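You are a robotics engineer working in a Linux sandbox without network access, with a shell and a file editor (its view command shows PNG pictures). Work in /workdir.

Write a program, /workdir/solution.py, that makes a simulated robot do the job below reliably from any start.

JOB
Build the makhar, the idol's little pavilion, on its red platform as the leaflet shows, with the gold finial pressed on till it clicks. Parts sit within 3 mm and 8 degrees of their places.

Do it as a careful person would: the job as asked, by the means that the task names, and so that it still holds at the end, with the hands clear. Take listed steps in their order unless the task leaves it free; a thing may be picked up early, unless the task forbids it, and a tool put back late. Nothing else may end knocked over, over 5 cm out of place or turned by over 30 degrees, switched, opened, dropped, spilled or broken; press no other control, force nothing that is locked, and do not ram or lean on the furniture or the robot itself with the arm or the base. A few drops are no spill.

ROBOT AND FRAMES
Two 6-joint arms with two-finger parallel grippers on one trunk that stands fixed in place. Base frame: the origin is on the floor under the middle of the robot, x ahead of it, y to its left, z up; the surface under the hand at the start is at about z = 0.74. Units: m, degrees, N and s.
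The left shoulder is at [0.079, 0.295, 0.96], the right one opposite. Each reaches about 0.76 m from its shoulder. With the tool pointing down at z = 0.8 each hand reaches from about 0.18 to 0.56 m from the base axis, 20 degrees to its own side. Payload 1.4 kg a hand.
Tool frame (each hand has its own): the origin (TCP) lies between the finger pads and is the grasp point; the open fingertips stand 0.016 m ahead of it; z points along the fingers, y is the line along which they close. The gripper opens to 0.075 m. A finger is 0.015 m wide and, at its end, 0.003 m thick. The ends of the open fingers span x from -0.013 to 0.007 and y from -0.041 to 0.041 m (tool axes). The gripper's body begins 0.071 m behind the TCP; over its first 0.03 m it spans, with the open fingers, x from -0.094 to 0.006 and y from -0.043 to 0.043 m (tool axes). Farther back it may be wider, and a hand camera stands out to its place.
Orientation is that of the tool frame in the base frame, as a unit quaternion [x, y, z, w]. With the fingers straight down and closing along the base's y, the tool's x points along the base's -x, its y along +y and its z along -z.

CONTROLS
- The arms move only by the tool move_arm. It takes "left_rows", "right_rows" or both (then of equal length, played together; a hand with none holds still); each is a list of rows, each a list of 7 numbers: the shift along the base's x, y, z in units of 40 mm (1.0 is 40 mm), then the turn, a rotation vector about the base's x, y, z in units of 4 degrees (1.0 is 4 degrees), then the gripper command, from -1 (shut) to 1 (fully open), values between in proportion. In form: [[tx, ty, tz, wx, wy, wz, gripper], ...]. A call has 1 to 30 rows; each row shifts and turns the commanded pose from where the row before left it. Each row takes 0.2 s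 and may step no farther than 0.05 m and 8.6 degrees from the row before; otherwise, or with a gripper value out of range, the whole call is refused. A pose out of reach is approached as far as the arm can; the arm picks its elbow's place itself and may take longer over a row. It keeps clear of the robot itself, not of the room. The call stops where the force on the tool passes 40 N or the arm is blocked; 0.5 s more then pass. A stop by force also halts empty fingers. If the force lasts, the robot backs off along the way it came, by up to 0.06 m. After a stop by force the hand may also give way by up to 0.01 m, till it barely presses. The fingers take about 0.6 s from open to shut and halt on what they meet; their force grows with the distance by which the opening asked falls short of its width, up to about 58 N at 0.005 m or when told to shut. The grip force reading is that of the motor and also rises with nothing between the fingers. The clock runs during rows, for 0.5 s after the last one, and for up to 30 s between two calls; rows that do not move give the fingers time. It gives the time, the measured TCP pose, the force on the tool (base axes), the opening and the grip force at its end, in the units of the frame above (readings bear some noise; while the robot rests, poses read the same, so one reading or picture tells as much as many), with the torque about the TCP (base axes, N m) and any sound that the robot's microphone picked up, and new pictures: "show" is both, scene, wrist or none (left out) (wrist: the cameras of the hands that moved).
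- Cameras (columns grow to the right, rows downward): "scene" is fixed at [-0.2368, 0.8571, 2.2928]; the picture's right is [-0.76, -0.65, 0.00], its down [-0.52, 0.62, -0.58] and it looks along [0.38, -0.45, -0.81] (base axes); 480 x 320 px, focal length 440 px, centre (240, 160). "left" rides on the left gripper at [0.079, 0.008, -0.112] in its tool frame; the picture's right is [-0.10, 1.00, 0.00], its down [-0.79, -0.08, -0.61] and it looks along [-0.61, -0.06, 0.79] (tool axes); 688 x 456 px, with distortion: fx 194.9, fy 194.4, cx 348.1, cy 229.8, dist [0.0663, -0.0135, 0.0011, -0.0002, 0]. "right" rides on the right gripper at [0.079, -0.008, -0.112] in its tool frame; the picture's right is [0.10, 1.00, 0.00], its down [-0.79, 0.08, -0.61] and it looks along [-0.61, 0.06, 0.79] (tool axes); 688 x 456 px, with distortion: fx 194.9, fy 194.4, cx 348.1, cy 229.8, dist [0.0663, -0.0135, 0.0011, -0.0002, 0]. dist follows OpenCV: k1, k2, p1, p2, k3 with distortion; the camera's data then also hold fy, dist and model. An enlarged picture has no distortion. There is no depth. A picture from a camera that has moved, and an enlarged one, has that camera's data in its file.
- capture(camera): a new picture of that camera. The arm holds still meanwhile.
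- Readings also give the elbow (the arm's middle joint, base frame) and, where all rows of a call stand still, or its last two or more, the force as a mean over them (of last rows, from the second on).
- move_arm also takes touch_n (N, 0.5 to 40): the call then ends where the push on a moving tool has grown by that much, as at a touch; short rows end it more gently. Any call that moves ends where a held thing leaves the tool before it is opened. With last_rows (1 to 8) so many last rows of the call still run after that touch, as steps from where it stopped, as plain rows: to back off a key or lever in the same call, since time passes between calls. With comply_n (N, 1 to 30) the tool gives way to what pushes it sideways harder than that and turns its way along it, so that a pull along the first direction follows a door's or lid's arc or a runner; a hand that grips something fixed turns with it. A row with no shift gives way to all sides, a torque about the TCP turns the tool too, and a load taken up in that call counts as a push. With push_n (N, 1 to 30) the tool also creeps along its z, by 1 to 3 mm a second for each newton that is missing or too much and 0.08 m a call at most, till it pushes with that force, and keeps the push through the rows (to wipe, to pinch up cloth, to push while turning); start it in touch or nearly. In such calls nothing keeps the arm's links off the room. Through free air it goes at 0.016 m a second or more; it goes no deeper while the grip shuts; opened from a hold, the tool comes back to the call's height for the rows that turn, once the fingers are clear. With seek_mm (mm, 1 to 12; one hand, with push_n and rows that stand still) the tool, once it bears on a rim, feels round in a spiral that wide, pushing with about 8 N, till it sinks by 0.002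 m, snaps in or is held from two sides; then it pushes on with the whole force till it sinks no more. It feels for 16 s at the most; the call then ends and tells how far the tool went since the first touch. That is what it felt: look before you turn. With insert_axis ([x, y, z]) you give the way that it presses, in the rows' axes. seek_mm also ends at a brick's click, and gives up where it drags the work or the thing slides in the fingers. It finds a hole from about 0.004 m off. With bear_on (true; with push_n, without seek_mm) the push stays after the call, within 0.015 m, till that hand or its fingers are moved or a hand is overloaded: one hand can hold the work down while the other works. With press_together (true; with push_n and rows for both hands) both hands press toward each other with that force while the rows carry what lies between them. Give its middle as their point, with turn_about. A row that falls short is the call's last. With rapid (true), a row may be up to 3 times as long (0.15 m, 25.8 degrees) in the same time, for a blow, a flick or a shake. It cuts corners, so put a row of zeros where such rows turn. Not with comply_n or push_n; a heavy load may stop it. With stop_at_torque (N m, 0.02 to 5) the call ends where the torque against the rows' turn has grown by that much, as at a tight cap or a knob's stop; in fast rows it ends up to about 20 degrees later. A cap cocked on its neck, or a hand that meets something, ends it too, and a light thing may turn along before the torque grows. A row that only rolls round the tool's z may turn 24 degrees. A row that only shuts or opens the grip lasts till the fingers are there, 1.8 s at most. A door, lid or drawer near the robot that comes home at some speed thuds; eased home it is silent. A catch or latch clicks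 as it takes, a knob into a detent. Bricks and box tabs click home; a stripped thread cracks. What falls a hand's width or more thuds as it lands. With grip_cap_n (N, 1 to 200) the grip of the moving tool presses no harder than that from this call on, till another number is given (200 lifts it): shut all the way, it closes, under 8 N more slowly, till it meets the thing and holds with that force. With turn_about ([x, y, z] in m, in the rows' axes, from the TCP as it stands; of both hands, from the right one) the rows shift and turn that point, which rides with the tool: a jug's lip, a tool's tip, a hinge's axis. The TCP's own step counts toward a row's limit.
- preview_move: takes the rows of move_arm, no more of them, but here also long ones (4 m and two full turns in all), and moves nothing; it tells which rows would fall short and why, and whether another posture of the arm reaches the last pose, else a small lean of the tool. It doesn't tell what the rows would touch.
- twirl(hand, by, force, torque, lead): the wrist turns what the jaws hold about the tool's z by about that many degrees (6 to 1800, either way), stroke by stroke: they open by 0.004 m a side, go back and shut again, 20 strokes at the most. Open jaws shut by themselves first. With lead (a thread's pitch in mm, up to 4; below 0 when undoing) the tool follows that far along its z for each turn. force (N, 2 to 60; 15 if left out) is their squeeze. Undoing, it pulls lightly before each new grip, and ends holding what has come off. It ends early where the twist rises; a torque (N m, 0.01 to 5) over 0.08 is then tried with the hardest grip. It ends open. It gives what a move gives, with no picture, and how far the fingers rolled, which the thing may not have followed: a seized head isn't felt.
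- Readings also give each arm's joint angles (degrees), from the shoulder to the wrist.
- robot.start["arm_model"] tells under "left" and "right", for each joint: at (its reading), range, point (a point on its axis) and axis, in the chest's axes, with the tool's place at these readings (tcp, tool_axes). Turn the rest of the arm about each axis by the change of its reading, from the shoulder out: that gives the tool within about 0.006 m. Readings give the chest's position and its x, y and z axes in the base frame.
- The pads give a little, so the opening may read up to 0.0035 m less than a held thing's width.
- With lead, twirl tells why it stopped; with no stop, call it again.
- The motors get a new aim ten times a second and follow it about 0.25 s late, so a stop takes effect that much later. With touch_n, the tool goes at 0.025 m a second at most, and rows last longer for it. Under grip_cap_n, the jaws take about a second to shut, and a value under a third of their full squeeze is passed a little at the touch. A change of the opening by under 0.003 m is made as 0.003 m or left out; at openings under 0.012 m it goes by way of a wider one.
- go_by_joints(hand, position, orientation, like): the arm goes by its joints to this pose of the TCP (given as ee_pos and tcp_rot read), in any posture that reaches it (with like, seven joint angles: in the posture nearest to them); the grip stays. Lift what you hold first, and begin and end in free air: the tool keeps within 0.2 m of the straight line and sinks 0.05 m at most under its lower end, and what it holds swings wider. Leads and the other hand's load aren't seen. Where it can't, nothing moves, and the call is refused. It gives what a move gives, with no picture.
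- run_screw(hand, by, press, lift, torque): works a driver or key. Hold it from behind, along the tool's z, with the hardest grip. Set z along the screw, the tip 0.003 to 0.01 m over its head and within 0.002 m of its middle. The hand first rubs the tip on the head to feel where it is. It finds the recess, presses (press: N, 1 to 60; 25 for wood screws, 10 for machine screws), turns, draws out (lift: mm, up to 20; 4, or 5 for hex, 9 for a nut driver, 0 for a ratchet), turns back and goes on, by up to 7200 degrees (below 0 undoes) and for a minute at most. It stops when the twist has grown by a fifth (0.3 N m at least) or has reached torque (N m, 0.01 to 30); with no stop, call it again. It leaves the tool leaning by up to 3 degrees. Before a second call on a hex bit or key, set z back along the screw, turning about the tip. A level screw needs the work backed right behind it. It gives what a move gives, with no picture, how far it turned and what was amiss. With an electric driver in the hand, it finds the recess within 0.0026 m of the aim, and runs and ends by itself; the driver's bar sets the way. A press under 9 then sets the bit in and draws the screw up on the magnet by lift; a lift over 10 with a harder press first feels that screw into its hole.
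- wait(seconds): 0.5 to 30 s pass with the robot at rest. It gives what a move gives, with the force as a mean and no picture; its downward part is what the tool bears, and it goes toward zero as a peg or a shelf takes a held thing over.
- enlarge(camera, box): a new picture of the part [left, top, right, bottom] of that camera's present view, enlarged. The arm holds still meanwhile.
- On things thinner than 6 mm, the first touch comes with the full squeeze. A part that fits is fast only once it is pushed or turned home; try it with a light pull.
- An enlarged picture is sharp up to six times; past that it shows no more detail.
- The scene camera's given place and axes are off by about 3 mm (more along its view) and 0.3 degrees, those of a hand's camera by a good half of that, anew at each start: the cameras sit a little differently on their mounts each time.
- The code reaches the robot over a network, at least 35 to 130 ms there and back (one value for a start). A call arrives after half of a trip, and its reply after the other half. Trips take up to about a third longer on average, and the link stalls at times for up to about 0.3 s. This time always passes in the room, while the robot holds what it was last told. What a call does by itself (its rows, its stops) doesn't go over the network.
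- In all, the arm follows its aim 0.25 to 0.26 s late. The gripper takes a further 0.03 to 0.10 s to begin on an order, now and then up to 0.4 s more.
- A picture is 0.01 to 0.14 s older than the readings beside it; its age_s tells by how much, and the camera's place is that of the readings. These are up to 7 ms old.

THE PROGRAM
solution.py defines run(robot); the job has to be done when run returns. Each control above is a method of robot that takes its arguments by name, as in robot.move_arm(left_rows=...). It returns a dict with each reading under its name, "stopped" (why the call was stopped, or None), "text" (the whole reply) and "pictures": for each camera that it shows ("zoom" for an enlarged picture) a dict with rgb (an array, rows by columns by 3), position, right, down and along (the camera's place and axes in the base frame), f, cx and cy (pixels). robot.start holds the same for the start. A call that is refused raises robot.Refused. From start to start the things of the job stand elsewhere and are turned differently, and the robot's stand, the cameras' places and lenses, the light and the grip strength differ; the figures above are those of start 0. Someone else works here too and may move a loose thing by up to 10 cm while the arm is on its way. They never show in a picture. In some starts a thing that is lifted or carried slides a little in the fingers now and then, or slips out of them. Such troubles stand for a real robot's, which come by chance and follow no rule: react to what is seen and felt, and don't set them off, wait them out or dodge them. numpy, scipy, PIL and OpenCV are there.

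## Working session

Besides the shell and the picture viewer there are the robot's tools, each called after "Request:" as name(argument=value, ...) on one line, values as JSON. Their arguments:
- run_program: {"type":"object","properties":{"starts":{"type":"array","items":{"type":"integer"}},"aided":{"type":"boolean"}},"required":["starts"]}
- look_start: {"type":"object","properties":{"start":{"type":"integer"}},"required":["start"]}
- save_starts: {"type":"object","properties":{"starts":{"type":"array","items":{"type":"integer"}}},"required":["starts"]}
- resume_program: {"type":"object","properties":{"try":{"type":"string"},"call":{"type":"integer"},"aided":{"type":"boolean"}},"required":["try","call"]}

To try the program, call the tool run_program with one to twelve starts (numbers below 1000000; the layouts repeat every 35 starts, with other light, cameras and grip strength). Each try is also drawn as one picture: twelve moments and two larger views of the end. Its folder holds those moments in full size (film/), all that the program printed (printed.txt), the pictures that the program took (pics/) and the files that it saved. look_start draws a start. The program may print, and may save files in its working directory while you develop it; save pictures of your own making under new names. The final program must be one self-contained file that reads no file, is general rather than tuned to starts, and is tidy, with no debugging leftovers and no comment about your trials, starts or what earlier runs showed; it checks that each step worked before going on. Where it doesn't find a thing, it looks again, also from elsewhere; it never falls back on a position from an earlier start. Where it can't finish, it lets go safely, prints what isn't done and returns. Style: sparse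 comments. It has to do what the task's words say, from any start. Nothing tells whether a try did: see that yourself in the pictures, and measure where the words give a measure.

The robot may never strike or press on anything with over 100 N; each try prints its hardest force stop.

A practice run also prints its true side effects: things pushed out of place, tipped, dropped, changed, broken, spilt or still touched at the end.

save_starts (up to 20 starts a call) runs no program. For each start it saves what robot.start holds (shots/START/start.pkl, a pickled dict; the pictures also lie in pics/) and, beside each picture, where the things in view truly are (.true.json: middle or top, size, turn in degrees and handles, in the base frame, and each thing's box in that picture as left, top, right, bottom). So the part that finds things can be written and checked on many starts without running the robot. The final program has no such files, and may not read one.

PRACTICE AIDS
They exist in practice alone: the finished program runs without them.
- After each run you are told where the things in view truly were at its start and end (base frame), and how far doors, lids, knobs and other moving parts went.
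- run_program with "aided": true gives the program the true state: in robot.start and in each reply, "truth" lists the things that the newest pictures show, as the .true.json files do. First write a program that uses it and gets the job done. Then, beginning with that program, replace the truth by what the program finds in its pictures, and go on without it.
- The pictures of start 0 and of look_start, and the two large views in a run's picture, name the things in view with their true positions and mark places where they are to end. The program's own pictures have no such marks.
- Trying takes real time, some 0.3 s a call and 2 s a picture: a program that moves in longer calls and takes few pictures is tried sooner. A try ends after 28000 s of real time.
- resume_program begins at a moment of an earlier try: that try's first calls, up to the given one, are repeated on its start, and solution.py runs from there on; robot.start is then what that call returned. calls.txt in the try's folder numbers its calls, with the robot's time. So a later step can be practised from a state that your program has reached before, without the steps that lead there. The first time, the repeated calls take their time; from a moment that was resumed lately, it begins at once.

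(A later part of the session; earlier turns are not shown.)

Request:
run_program(starts=[70,72,75,78,79,81,86,88,89,101,102,103])

```text
start 70: the program ran to its end; ended at 933 s after 975 calls; force stops 0; side effects: none; picture: runs/028_start70/film.png
truly, at the start (base frame, m): red platform middle [0.49, 0.071, 0.759], turned -92.0 degrees; yellow seat middle [0.322, 0.242, 0.761], turned -16.0 degrees; green back panel middle [0.483, -0.335, 0.812], turned 0.0 degrees; green railing middle [0.438, -0.125, 0.779], turned -90.0 degrees; green railing middle [0.438, -0.225, 0.779], turned -90.0 degrees; cream pillar middle [0.61, -0.345, 0.859], turned -90.0 degrees; cream pillar middle [0.61, -0.265, 0.859], turned -90.0 degrees; cream pillar middle [0.61, -0.185, 0.859], turned -90.0 degrees; cream pillar middle [0.61, -0.105, 0.859], turned -90.0 degrees; red beam middle [0.334, -0.175, 0.766], turned -90.0 degrees; orange arch middle [0.493, -0.18, 0.783], turned -90.0 degrees; red beam middle [0.388, -0.175, 0.766], turned -90.0 degrees; orange arch middle [0.549, -0.18, 0.783], turned -90.0 degrees; red roof middle [0.543, 0.315, 0.794], turned -90.0 degrees; yellow corner dome middle [0.345, 0.467, 0.768], turned 77.0 degrees; yellow corner dome middle [0.47, 0.474, 0.768], turned -78.0 degrees
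truly, at the end (base frame, m): red platform middle [0.49, 0.071, 0.759], turned -92.0 degrees; yellow seat middle [0.495, 0.071, 0.777], turned 88.0 degrees; green back panel middle [0.545, 0.069, 0.816], turned 88.0 degrees; green railing middle [0.493, 0.149, 0.783], turned -3.0 degrees; green railing middle [0.487, -0.006, 0.783], turned -2.0 degrees; cream pillar middle [0.542, -0.009, 0.857], turned -63.0 degrees; cream pillar middle [0.432, -0.004, 0.857], turned -33.0 degrees; cream pillar middle [0.438, 0.152, 0.857], turned -62.0 degrees; cream pillar middle [0.549, 0.147, 0.857], turned -78.0 degrees; red beam middle [0.494, 0.15, 0.924], turned -2.0 degrees; orange arch middle [0.545, 0.069, 0.915], turned -92.0 degrees; red beam middle [0.487, -0.006, 0.924], turned -2.0 degrees; orange arch middle [0.435, 0.073, 0.915], turned -92.0 degrees; red roof middle [0.49, 0.071, 0.984], turned -92.0 degrees; yellow corner dome middle [0.432, -0.005, 0.964], turned 170.0 degrees; yellow corner dome middle [0.549, 0.147, 0.964], turned -127.0 degrees
Finished: every part is in its place and the finial clicked.

start 72: the program ran to its end; ended at 1074 s after 1096 calls; force stops 0; side effects: none; picture: runs/028_start72/film.png
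truly, at the start (base frame, m): red platform middle [0.464, 0.014, 0.759], turned -102.0 degrees; yellow seat middle [0.301, 0.184, 0.759], turned 50.0 degrees; green back panel middle [0.483, -0.385, 0.812], turned 0.0 degrees; green railing middle [0.438, -0.175, 0.779], turned -90.0 degrees; green railing middle [0.438, -0.275, 0.779], turned -90.0 degrees; cream pillar middle [0.61, -0.395, 0.859], turned -90.0 degrees; cream pillar middle [0.61, -0.315, 0.859], turned -90.0 degrees; cream pillar middle [0.61, -0.235, 0.859], turned -90.0 degrees; cream pillar middle [0.61, -0.155, 0.859], turned -90.0 degrees; red beam middle [0.334, -0.225, 0.766], turned -90.0 degrees; orange arch middle [0.493, -0.23, 0.783], turned -90.0 degrees; red beam middle [0.388, -0.225, 0.766], turned -90.0 degrees; orange arch middle [0.549, -0.23, 0.783], turned -90.0 degrees; red roof middle [0.543, 0.265, 0.794], turned -90.0 degrees; yellow corner dome middle [0.314, 0.441, 0.768], turned -72.0 degrees; yellow corner dome middle [0.351, 0.5, 0.756], turned -177.0 degrees
truly, at the end (base frame, m): red platform middle [0.463, 0.014, 0.759], turned -101.0 degrees; yellow seat middle [0.468, 0.013, 0.777], turned 169.0 degrees; green back panel middle [0.517, 0.003, 0.816], turned 78.0 degrees; green railing middle [0.479, 0.09, 0.783], turned -12.0 degrees; green railing middle [0.448, -0.063, 0.783], turned 168.0 degrees; cream pillar middle [0.425, 0.101, 0.857], turned -27.0 degrees; cream pillar middle [0.502, -0.074, 0.857], turned -59.0 degrees; cream pillar middle [0.394, -0.052, 0.857], turned -14.0 degrees; cream pillar middle [0.533, 0.079, 0.857], turned -100.0 degrees; red beam middle [0.479, 0.09, 0.924], turned -12.0 degrees; orange arch middle [0.517, 0.003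, 0.915], turned -102.0 degrees; red beam middle [0.448, -0.063, 0.924], turned 169.0 degrees; orange arch middle [0.409, 0.024, 0.915], turned -102.0 degrees; red roof middle [0.463, 0.014, 0.984], turned -102.0 degrees; yellow corner dome middle [0.393, -0.052, 0.964], turned 13.0 degrees; yellow corner dome middle [0.425, 0.101, 0.964], turned -38.0 degrees
Finished: every part is in its place and the finial clicked.

start 75: the program ran to its end; ended at 966 s after 1016 calls; force stops 0; side effects: none; picture: runs/028_start75/film.png
truly, at the start (base frame, m): red platform middle [0.438, -0.104, 0.759], turned -8.0 degrees; yellow seat middle [0.278, 0.086, 0.761], turned -15.0 degrees; green back panel middle [0.433, -0.485, 0.812], turned 0.0 degrees; green railing middle [0.388, -0.275, 0.779], turned -90.0 degrees; green railing middle [0.388, -0.375, 0.779], turned -90.0 degrees; cream pillar middle [0.56, -0.495, 0.859], turned -90.0 degrees; cream pillar middle [0.56, -0.415, 0.859], turned -90.0 degrees; cream pillar middle [0.56, -0.335, 0.859], turned -90.0 degrees; cream pillar middle [0.56, -0.255, 0.859], turned -90.0 degrees; red beam middle [0.284, -0.325, 0.766], turned -90.0 degrees; orange arch middle [0.443, -0.33, 0.783], turned -90.0 degrees; red beam middle [0.338, -0.325, 0.766], turned -90.0 degrees; orange arch middle [0.499, -0.33, 0.783], turned -90.0 degrees; red roof middle [0.493, 0.165, 0.794], turned -90.0 degrees; yellow corner dome middle [0.312, 0.366, 0.756], turned -176.0 degrees; yellow corner dome middle [0.444, 0.383, 0.75], turned 6.0 degrees
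truly, at the end (base frame, m): red platform middle [0.438, -0.104, 0.759], turned -8.0 degrees; yellow seat middle [0.439, -0.099, 0.777], turned -98.0 degrees; green back panel middle [0.446, -0.05, 0.816], turned -9.0 degrees; green railing middle [0.361, -0.093, 0.783], turned -98.0 degrees; green railing middle [0.515, -0.116, 0.783], turned 82.0 degrees; cream pillar middle [0.524, -0.061, 0.857], turned -10.0 degrees; cream pillar middle [0.507, -0.17, 0.857], turned -25.0 degrees; cream pillar middle [0.353, -0.147, 0.857], turned 111.0 degrees; cream pillar middle [0.369, -0.039, 0.857], turned -9.0 degrees; red beam middle [0.361, -0.093, 0.924], turned -98.0 degrees; orange arch middle [0.446, -0.05, 0.915], turned -8.0 degrees; red beam middle [0.515, -0.116, 0.924], turned -99.0 degrees; orange arch middle [0.43, -0.159, 0.915], turned 171.0 degrees; red roof middle [0.438, -0.105, 0.984], turned 171.0 degrees; yellow corner dome middle [0.352, -0.147, 0.964], turned -175.0 degrees; yellow corner dome middle [0.368, -0.039, 0.964], turned -159.0 degrees
Finished: every part is in its place and the finial clicked.

start 78: the program ran to its end; ended at 1214 s after 1202 calls; force stops 0; side effects: none; picture: runs/028_start78/film.png
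truly, at the start (base frame, m): red platform middle [0.551, 0.115, 0.759], turned -86.0 degrees; yellow seat middle [0.328, 0.291, 0.761], turned -136.0 degrees; green back panel middle [0.483, -0.285, 0.812], turned 0.0 degrees; green railing middle [0.438, -0.075, 0.779], turned -90.0 degrees; green railing middle [0.438, -0.175, 0.779], turned -90.0 degrees; cream pillar middle [0.61, -0.295, 0.859], turned -90.0 degrees; cream pillar middle [0.61, -0.215, 0.859], turned -90.0 degrees; cream pillar middle [0.61, -0.135, 0.859], turned -90.0 degrees; cream pillar middle [0.61, -0.055, 0.859], turned -90.0 degrees; red beam middle [0.334, -0.125, 0.766], turned -90.0 degrees; orange arch middle [0.493, -0.13, 0.783], turned -90.0 degrees; red beam middle [0.388, -0.125, 0.766], turned -90.0 degrees; orange arch middle [0.549, -0.13, 0.783], turned -90.0 degrees; red roof middle [0.544, 0.425, 0.794], turned -93.0 degrees; yellow corner dome middle [0.403, 0.592, 0.75], turned 20.0 degrees; yellow corner dome middle [0.522, 0.572, 0.756], turned -5.0 degrees
truly, at the end (base frame, m): red platform middle [0.514, 0.117, 0.759], turned -85.0 degrees; yellow seat middle [0.519, 0.118, 0.777], turned 5.0 degrees; green back panel middle [0.569, 0.122, 0.816], turned 95.0 degrees; green railing middle [0.507, 0.195, 0.783], turned 5.0 degrees; green railing middle [0.52, 0.04, 0.783], turned 5.0 degrees; cream pillar middle [0.575, 0.044, 0.857], turned -55.0 degrees; cream pillar middle [0.466, 0.035, 0.857], turned -70.0 degrees; cream pillar middle [0.453, 0.191, 0.857], turned -55.0 degrees; cream pillar middle [0.562, 0.2, 0.857], turned -70.0 degrees; red beam middle [0.507, 0.195, 0.924], turned 5.0 degrees; orange arch middle [0.46, 0.113, 0.915], turned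 -85.0 degrees; red beam middle [0.521, 0.04, 0.924], turned 5.0 degrees; orange arch middle [0.568, 0.122, 0.915], turned -85.0 degrees; red roof middle [0.514, 0.118, 0.984], turned -85.0 degrees; yellow corner dome middle [0.453, 0.191, 0.964], turned -176.0 degrees; yellow corner dome middle [0.561, 0.2, 0.964], turned -49.0 degrees
Finished: every part is in its place and the finial clicked.

start 79: the program ran to its end; ended at 1407 s after 1439 calls; force stops 0; side effects: none; picture: runs/028_start79/film.png
truly, at the start (base frame, m): red platform middle [0.482, 0.07, 0.759], turned 15.0 degrees; yellow seat middle [0.355, 0.246, 0.76], turned 57.0 degrees; green back panel middle [0.533, -0.335, 0.812], turned 0.0 degrees; green railing middle [0.488, -0.125, 0.779], turned -90.0 degrees; green railing middle [0.488, -0.225, 0.779], turned -90.0 degrees; cream pillar middle [0.66, -0.345, 0.859], turned -90.0 degrees; cream pillar middle [0.66, -0.265, 0.859], turned -90.0 degrees; cream pillar middle [0.66, -0.185, 0.859], turned -90.0 degrees; cream pillar middle [0.66, -0.105, 0.859], turned -90.0 degrees; red beam middle [0.384, -0.175, 0.766], turned -90.0 degrees; orange arch middle [0.422, -0.288, 0.765], turned 4.0 degrees; red beam middle [0.438, -0.175, 0.766], turned -90.0 degrees; orange arch middle [0.599, -0.18, 0.783], turned -90.0 degrees; red roof middle [0.593, 0.315, 0.794], turned -90.0 degrees; yellow corner dome middle [0.576, 0.45, 0.768], turned 160.0 degrees; yellow corner dome middle [0.394, 0.472, 0.768], turned 67.0 degrees
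truly, at the end (base frame, m): red platform middle [0.482, 0.07, 0.759], turned 15.0 degrees; yellow seat middle [0.481, 0.074, 0.777], turned 15.0 degrees; green back panel middle [0.468, 0.122, 0.816], turned 15.0 degrees; green railing middle [0.558, 0.09, 0.783], turned -75.0 degrees; green railing middle [0.407, 0.049, 0.783], turned 105.0 degrees; cream pillar middle [0.422, -0.004, 0.857], turned -71.0 degrees; cream pillar middle [0.572, 0.037, 0.857], turned -60.0 degrees; cream pillar middle [0.393, 0.102, 0.857], turned -56.0 degrees; cream pillar middle [0.544, 0.143, 0.857], turned -30.0 degrees; red beam middle [0.558, 0.09, 0.924], turned -75.0 degrees; orange arch middle [0.497, 0.017, 0.915], turned -165.0 degrees; red beam middle [0.408, 0.049, 0.924], turned -75.0 degrees; orange arch middle [0.469, 0.123, 0.915], turned -165.0 degrees; red roof middle [0.484, 0.07, 0.984], turned -165.0 degrees; yellow corner dome middle [0.544, 0.143, 0.964], turned 135.0 degrees; yellow corner dome middle [0.573, 0.037, 0.964], turned 26.0 degrees
Not finished: the finial didn't click. Not in place: []

start 81: the program ran to its end; ended at 1041 s after 1075 calls; force stops 0; side effects: none; picture: runs/028_start81/film.png
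truly, at the start (base frame, m): red platform middle [0.467, 0.065, 0.759], turned 7.0 degrees; yellow seat middle [0.353, 0.24, 0.761], turned -90.0 degrees; green back panel middle [0.483, -0.335, 0.812], turned 0.0 degrees; green railing middle [0.438, -0.125, 0.779], turned -90.0 degrees; green railing middle [0.438, -0.225, 0.779], turned -90.0 degrees; cream pillar middle [0.61, -0.345, 0.859], turned -90.0 degrees; cream pillar middle [0.61, -0.265, 0.859], turned -90.0 degrees; cream pillar middle [0.61, -0.185, 0.859], turned -90.0 degrees; cream pillar middle [0.61, -0.105, 0.859], turned -90.0 degrees; red beam middle [0.334, -0.175, 0.766], turned -90.0 degrees; orange arch middle [0.493, -0.18, 0.783], turned -90.0 degrees; red beam middle [0.388, -0.175, 0.766], turned -90.0 degrees; orange arch middle [0.549, -0.18, 0.783], turned -90.0 degrees; red roof middle [0.543, 0.315, 0.794], turned -90.0 degrees; yellow corner dome middle [0.537, 0.555, 0.756], turned 49.0 degrees; yellow corner dome middle [0.319, 0.542, 0.756], turned 108.0 degrees
truly, at the end (base frame, m): red platform middle [0.467, 0.065, 0.759], turned 7.0 degrees; yellow seat middle [0.466, 0.07, 0.777], turned -83.0 degrees; green back panel middle [0.459, 0.12, 0.816], turned 7.0 degrees; green railing middle [0.544, 0.075, 0.783], turned -83.0 degrees; green railing middle [0.389, 0.056, 0.783], turned -83.0 degrees; cream pillar middle [0.383, 0.11, 0.857], turned -38.0 degrees; cream pillar middle [0.551, 0.02, 0.857], turned -52.0 degrees; cream pillar middle [0.537, 0.129, 0.857], turned -18.0 degrees; cream pillar middle [0.396, 0.001, 0.857], turned -14.0 degrees; red beam middle [0.544, 0.075, 0.924], turned -83.0 degrees; orange arch middle [0.46, 0.12, 0.915], turned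 -173.0 degrees; red beam middle [0.389, 0.055, 0.924], turned -83.0 degrees; orange arch middle [0.473, 0.011, 0.915], turned -172.0 degrees; red roof middle [0.466, 0.065, 0.984], turned -173.0 degrees; yellow corner dome middle [0.537, 0.13, 0.964], turned -3.0 degrees; yellow corner dome middle [0.396, 0.001, 0.964], turned -148.0 degrees
Finished: every part is in its place and the finial clicked.

start 86: the program ran to its end; ended at 1105 s after 1092 calls; force stops 0; side effects: none; picture: runs/028_start86/film.png
truly, at the start (base frame, m): red platform middle [0.465, 0.125, 0.759], turned -14.0 degrees; yellow seat middle [0.393, 0.296, 0.761], turned 80.0 degrees; green back panel middle [0.533, -0.285, 0.812], turned 0.0 degrees; green railing middle [0.488, -0.075, 0.779], turned -90.0 degrees; green railing middle [0.488, -0.175, 0.779], turned -90.0 degrees; cream pillar middle [0.66, -0.295, 0.859], turned -90.0 degrees; cream pillar middle [0.66, -0.215, 0.859], turned -90.0 degrees; cream pillar middle [0.66, -0.135, 0.859], turned -90.0 degrees; cream pillar middle [0.66, -0.055, 0.859], turned -90.0 degrees; red beam middle [0.384, -0.125, 0.766], turned -90.0 degrees; orange arch middle [0.543, -0.13, 0.783], turned -90.0 degrees; red beam middle [0.438, -0.125, 0.766], turned -90.0 degrees; orange arch middle [0.599, -0.13, 0.783], turned -90.0 degrees; red roof middle [0.593, 0.365, 0.794], turned -90.0 degrees; yellow corner dome middle [0.432, 0.608, 0.756], turned 18.0 degrees; yellow corner dome middle [0.569, 0.598, 0.756], turned 158.0 degrees
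truly, at the end (base frame, m): red platform middle [0.465, 0.125, 0.759], turned -14.0 degrees; yellow seat middle [0.467, 0.13, 0.777], turned 76.0 degrees; green back panel middle [0.478, 0.178, 0.816], turned 166.0 degrees; green railing middle [0.542, 0.106, 0.783], turned -104.0 degrees; green railing middle [0.39, 0.144, 0.783], turned -104.0 degrees; cream pillar middle [0.554, 0.16, 0.857], turned -29.0 degrees; cream pillar middle [0.402, 0.197, 0.857], turned -44.0 degrees; cream pillar middle [0.528, 0.053, 0.857], turned -71.0 degrees; cream pillar middle [0.376, 0.09, 0.857], turned -74.0 degrees; red beam middle [0.541, 0.107, 0.924], turned -104.0 degrees; orange arch middle [0.478, 0.178, 0.915], turned -14.0 degrees; red beam middle [0.389, 0.145, 0.924], turned -104.0 degrees; orange arch middle [0.452, 0.072, 0.915], turned 166.0 degrees; red roof middle [0.464, 0.125, 0.984], turned 166.0 degrees; yellow corner dome middle [0.376, 0.091, 0.964], turned 93.0 degrees; yellow corner dome middle [0.554, 0.16, 0.964], turned 120.0 degrees
Finished: every part is in its place and the finial clicked.

start 88: the program ran to its end; ended at 1208 s after 1168 calls; force stops 0; side effects: none; picture: runs/028_start88/film.png
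truly, at the start (base frame, m): red platform middle [0.445, -0.107, 0.759], turned -91.0 degrees; yellow seat middle [0.303, 0.09, 0.761], turned -90.0 degrees; green back panel middle [0.433, -0.485, 0.812], turned 0.0 degrees; green railing middle [0.388, -0.275, 0.779], turned -90.0 degrees; green railing middle [0.388, -0.375, 0.779], turned -90.0 degrees; cream pillar middle [0.56, -0.495, 0.859], turned -90.0 degrees; cream pillar middle [0.56, -0.415, 0.859], turned -90.0 degrees; cream pillar middle [0.56, -0.335, 0.859], turned -90.0 degrees; cream pillar middle [0.56, -0.255, 0.859], turned -90.0 degrees; red beam middle [0.284, -0.325, 0.766], turned -90.0 degrees; orange arch middle [0.443, -0.33, 0.783], turned -90.0 degrees; red beam middle [0.338, -0.325, 0.766], turned -90.0 degrees; orange arch middle [0.499, -0.33, 0.783], turned -90.0 degrees; red roof middle [0.493, 0.165, 0.794], turned -90.0 degrees; yellow corner dome middle [0.273, 0.374, 0.756], turned 147.0 degrees; yellow corner dome middle [0.351, 0.331, 0.768], turned -75.0 degrees
truly, at the end (base frame, m): red platform middle [0.445, -0.107, 0.759], turned -90.0 degrees; yellow seat middle [0.449, -0.107, 0.777], turned -90.0 degrees; green back panel middle [0.5, -0.107, 0.816], turned 90.0 degrees; green railing middle [0.444, -0.185, 0.783], turned 180.0 degrees; green railing middle [0.445, -0.029, 0.783], turned 0.0 degrees; cream pillar middle [0.499, -0.185, 0.857], turned -31.0 degrees; cream pillar middle [0.5, -0.029, 0.857], turned -32.0 degrees; cream pillar middle [0.39, -0.029, 0.857], turned -90.0 degrees; cream pillar middle [0.389, -0.184, 0.857], turned -46.0 degrees; red beam middle [0.445, -0.184, 0.924], turned 180.0 degrees; orange arch middle [0.39, -0.107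, 0.915], turned -90.0 degrees; red beam middle [0.445, -0.029, 0.924], turned 0.0 degrees; orange arch middle [0.5, -0.107, 0.915], turned -90.0 degrees; red roof middle [0.444, -0.107, 0.984], turned -90.0 degrees; yellow corner dome middle [0.39, -0.029, 0.964], turned -159.0 degrees; yellow corner dome middle [0.499, -0.185, 0.964], turned -131.0 degrees
Finished: every part is in its place and the finial clicked.

start 89: the program ran to its end; ended at 800 s after 773 calls; force stops 0; side effects: none; picture: runs/028_start89/film.png
truly, at the start (base frame, m): red platform middle [0.524, -0.09, 0.759], turned -101.0 degrees; yellow seat middle [0.353, 0.09, 0.761], turned -90.0 degrees; green back panel middle [0.483, -0.485, 0.812], turned 0.0 degrees; green railing middle [0.438, -0.275, 0.779], turned -90.0 degrees; green railing middle [0.438, -0.375, 0.779], turned -90.0 degrees; cream pillar middle [0.61, -0.495, 0.859], turned -90.0 degrees; cream pillar middle [0.61, -0.415, 0.859], turned -90.0 degrees; cream pillar middle [0.61, -0.335, 0.859], turned -90.0 degrees; cream pillar middle [0.61, -0.255, 0.859], turned -90.0 degrees; red beam middle [0.334, -0.325, 0.766], turned -90.0 degrees; orange arch middle [0.493, -0.33, 0.783], turned -90.0 degrees; red beam middle [0.388, -0.325, 0.766], turned -90.0 degrees; orange arch middle [0.582, -0.323, 0.778], turned -90.0 degrees; red roof middle [0.543, 0.165, 0.794], turned -90.0 degrees; yellow corner dome middle [0.276, 0.374, 0.752], turned 19.0 degrees; yellow corner dome middle [0.423, 0.386, 0.752], turned -15.0 degrees
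truly, at the end (base frame, m): red platform middle [0.524, -0.09, 0.759], turned -101.0 degrees; yellow seat middle [0.529, -0.09, 0.777], turned 169.0 degrees; green back panel middle [0.578, -0.1, 0.816], turned 79.0 degrees; green railing middle [0.508, -0.166, 0.783], turned 168.0 degrees; green railing middle [0.539, -0.014, 0.783], turned -11.0 degrees; cream pillar middle [0.486, -0.002, 0.858], turned -35.0 degrees; cream pillar middle [0.562, -0.177, 0.858], turned -26.0 degrees; cream pillar middle [0.593, -0.024, 0.858], turned -72.0 degrees; cream pillar middle [0.455, -0.156, 0.858], turned -116.0 degrees; red beam middle [0.54, -0.013, 0.924], turned -11.0 degrees; orange arch middle [0.577, -0.101, 0.916], turned -101.0 degrees; red beam middle [0.509, -0.167, 0.924], turned -11.0 degrees; orange arch middle [0.588, -0.322, 0.77], turned -87.0 degrees; red roof middle [0.543, 0.165, 0.794], turned -90.0 degrees; yellow corner dome middle [0.276, 0.374, 0.752], turned 19.0 degrees; yellow corner dome middle [0.423, 0.386, 0.752], turned -15.0 degrees
Not finished: the arch couldn't be put in place. Not in place: ['arch', 'roof', 'corner dome', 'corner dome', 'corner dome', 'corner dome', 'orange dome', 'green dome', 'finial']

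start 101: the program ran to its end; ended at 1041 s after 1034 calls; force stops 0; side effects: none; picture: runs/028_start101/film.png
truly, at the start (base frame, m): red platform middle [0.466, -0.055, 0.759], turned 168.0 degrees; yellow seat middle [0.353, 0.14, 0.761], turned -90.0 degrees; green back panel middle [0.483, -0.435, 0.812], turned 0.0 degrees; green railing middle [0.438, -0.225, 0.779], turned -90.0 degrees; green railing middle [0.438, -0.325, 0.779], turned -90.0 degrees; cream pillar middle [0.61, -0.445, 0.859], turned -90.0 degrees; cream pillar middle [0.61, -0.365, 0.859], turned -90.0 degrees; cream pillar middle [0.61, -0.285, 0.859], turned -90.0 degrees; cream pillar middle [0.61, -0.205, 0.859], turned -90.0 degrees; red beam middle [0.334, -0.275, 0.766], turned -90.0 degrees; orange arch middle [0.493, -0.28, 0.783], turned -90.0 degrees; red beam middle [0.388, -0.275, 0.766], turned -90.0 degrees; orange arch middle [0.549, -0.28, 0.783], turned -90.0 degrees; red roof middle [0.543, 0.215, 0.794], turned -90.0 degrees; yellow corner dome middle [0.467, 0.359, 0.768], turned 111.0 degrees; yellow corner dome middle [0.373, 0.434, 0.756], turned 126.0 degrees
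truly, at the end (base frame, m): red platform middle [0.466, -0.055, 0.759], turned 168.0 degrees; yellow seat middle [0.465, -0.061, 0.777], turned 168.0 degrees; green back panel middle [0.454, -0.109, 0.816], turned -12.0 degrees; green railing middle [0.542, -0.071, 0.783], turned -102.0 degrees; green railing middle [0.389, -0.04, 0.783], turned -102.0 degrees; cream pillar middle [0.553, -0.017, 0.857], turned -72.0 degrees; cream pillar middle [0.378, -0.093, 0.857], turned 3.0 degrees; cream pillar middle [0.531, -0.125, 0.857], turned -27.0 degrees; cream pillar middle [0.4, 0.014, 0.857], turned -27.0 degrees; red beam middle [0.389, -0.039, 0.924], turned 78.0 degrees; orange arch middle [0.477, -0.001, 0.915], turned 168.0 degrees; red beam middle [0.542, -0.071, 0.924], turned -102.0 degrees; orange arch middle [0.455, -0.109, 0.915], turned 168.0 degrees; red roof middle [0.465, -0.054, 0.984], turned 168.0 degrees; yellow corner dome middle [0.531, -0.125, 0.964], turned 43.0 degrees; yellow corner dome middle [0.379, -0.093, 0.964], turned 109.0 degrees
Finished: every part is in its place and the finial clicked.

start 102: the program ran to its end; ended at 1093 s after 1116 calls; force stops 0; side effects: none; picture: runs/028_start102/film.png
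truly, at the start (base frame, m): red platform middle [0.516, 0.005, 0.759], turned 78.0 degrees; yellow seat middle [0.35, 0.198, 0.761], turned -90.0 degrees; green back panel middle [0.483, -0.385, 0.812], turned 0.0 degrees; green railing middle [0.438, -0.175, 0.779], turned -90.0 degrees; green railing middle [0.438, -0.275, 0.779], turned -90.0 degrees; cream pillar middle [0.61, -0.395, 0.859], turned -90.0 degrees; cream pillar middle [0.61, -0.315, 0.859], turned -90.0 degrees; cream pillar middle [0.61, -0.235, 0.859], turned -90.0 degrees; cream pillar middle [0.61, -0.155, 0.859], turned -90.0 degrees; red beam middle [0.334, -0.225, 0.766], turned -90.0 degrees; orange arch middle [0.493, -0.23, 0.783], turned -90.0 degrees; red beam middle [0.388, -0.225, 0.766], turned -90.0 degrees; orange arch middle [0.549, -0.23, 0.783], turned -90.0 degrees; red roof middle [0.54, 0.274, 0.794], turned -90.0 degrees; yellow corner dome middle [0.414, 0.355, 0.768], turned 152.0 degrees; yellow corner dome middle [0.465, 0.412, 0.768], turned 147.0 degrees
truly, at the end (base frame, m): red platform middle [0.516, 0.005, 0.759], turned 78.0 degrees; yellow seat middle [0.511, 0.006, 0.777], turned -12.0 degrees; green back panel middle [0.462, 0.017, 0.816], turned 78.0 degrees; green railing middle [0.533, 0.081, 0.783], turned -12.0 degrees; green railing middle [0.5, -0.071, 0.783], turned -13.0 degrees; cream pillar middle [0.479, 0.093, 0.857], turned -73.0 degrees; cream pillar middle [0.553, -0.083, 0.857], turned -73.0 degrees; cream pillar middle [0.445, -0.059, 0.857], turned -28.0 degrees; cream pillar middle [0.586, 0.07, 0.857], turned -39.0 degrees; red beam middle [0.533, 0.081, 0.924], turned -13.0 degrees; orange arch middle [0.569, -0.007, 0.915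], turned -103.0 degrees; red beam middle [0.499, -0.071, 0.924], turned 168.0 degrees; orange arch middle [0.463, 0.017, 0.915], turned -102.0 degrees; red roof middle [0.516, 0.006, 0.984], turned -103.0 degrees; yellow corner dome middle [0.586, 0.069, 0.964], turned -177.0 degrees; yellow corner dome middle [0.553, -0.083, 0.964], turned 159.0 degrees
Finished: every part is in its place and the finial clicked.

start 103: the program ran to its end; ended at 957 s after 1030 calls; force stops 0; side effects: none; picture: runs/028_start103/film.png
truly, at the start (base frame, m): red platform middle [0.461, 0.013, 0.759], turned 77.0 degrees; yellow seat middle [0.403, 0.19, 0.761], turned -90.0 degrees; green back panel middle [0.533, -0.385, 0.812], turned 0.0 degrees; green railing middle [0.488, -0.175, 0.779], turned -90.0 degrees; green railing middle [0.488, -0.275, 0.779], turned -90.0 degrees; cream pillar middle [0.66, -0.395, 0.859], turned -90.0 degrees; cream pillar middle [0.66, -0.315, 0.859], turned -90.0 degrees; cream pillar middle [0.66, -0.235, 0.859], turned -90.0 degrees; cream pillar middle [0.66, -0.155, 0.859], turned -90.0 degrees; red beam middle [0.384, -0.225, 0.766], turned -90.0 degrees; orange arch middle [0.543, -0.23, 0.783], turned -90.0 degrees; red beam middle [0.438, -0.225, 0.766], turned -90.0 degrees; orange arch middle [0.599, -0.23, 0.783], turned -90.0 degrees; red roof middle [0.593, 0.265, 0.794], turned -90.0 degrees; yellow corner dome middle [0.475, 0.467, 0.756], turned -120.0 degrees; yellow corner dome middle [0.359, 0.491, 0.756], turned -162.0 degrees
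truly, at the end (base frame, m): red platform middle [0.461, 0.013, 0.759], turned 77.0 degrees; yellow seat middle [0.455, 0.014, 0.777], turned -103.0 degrees; green back panel middle [0.407, 0.025, 0.816], turned 77.0 degrees; green railing middle [0.444, -0.063, 0.783], turned 167.0 degrees; green railing middle [0.477, 0.089, 0.783], turned -13.0 degrees; cream pillar middle [0.424, 0.101, 0.857], turned -83.0 degrees; cream pillar middle [0.497, -0.075, 0.857], turned -72.0 degrees; cream pillar middle [0.39, -0.051, 0.857], turned -103.0 degrees; cream pillar middle [0.531, 0.077, 0.857], turned -42.0 degrees; red beam middle [0.444, -0.064, 0.924], turned 167.0 degrees; orange arch middle [0.515, 0.001, 0.915], turned -103.0 degrees; red beam middle [0.478, 0.089, 0.924], turned -13.0 degrees; orange arch middle [0.407, 0.025, 0.915], turned -103.0 degrees; red roof middle [0.46, 0.013, 0.984], turned -103.0 degrees; yellow corner dome middle [0.424, 0.101, 0.964], turned -137.0 degrees; yellow corner dome middle [0.39, -0.051, 0.964], turned -62.0 degrees
Finished: every part is in its place and the finial clicked.
```

```bash
cd /workdir; ls runs | tail -15; wc -l src/*.py
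```

```text
027_start80
027_start85
027_start90
028_start101
028_start102
028_start103
028_start70
028_start72
028_start75
028_start78
028_start79
028_start81
028_start86
028_start88
028_start89
   215 src/arms.py
   337 src/eyes.py
   496 src/job.py
   104 src/kin.py
   224 src/plans.py
   316 src/reach.py
   292 src/shapes.py
   251 src/sight.py
   295 src/world.py
  2530 total
```

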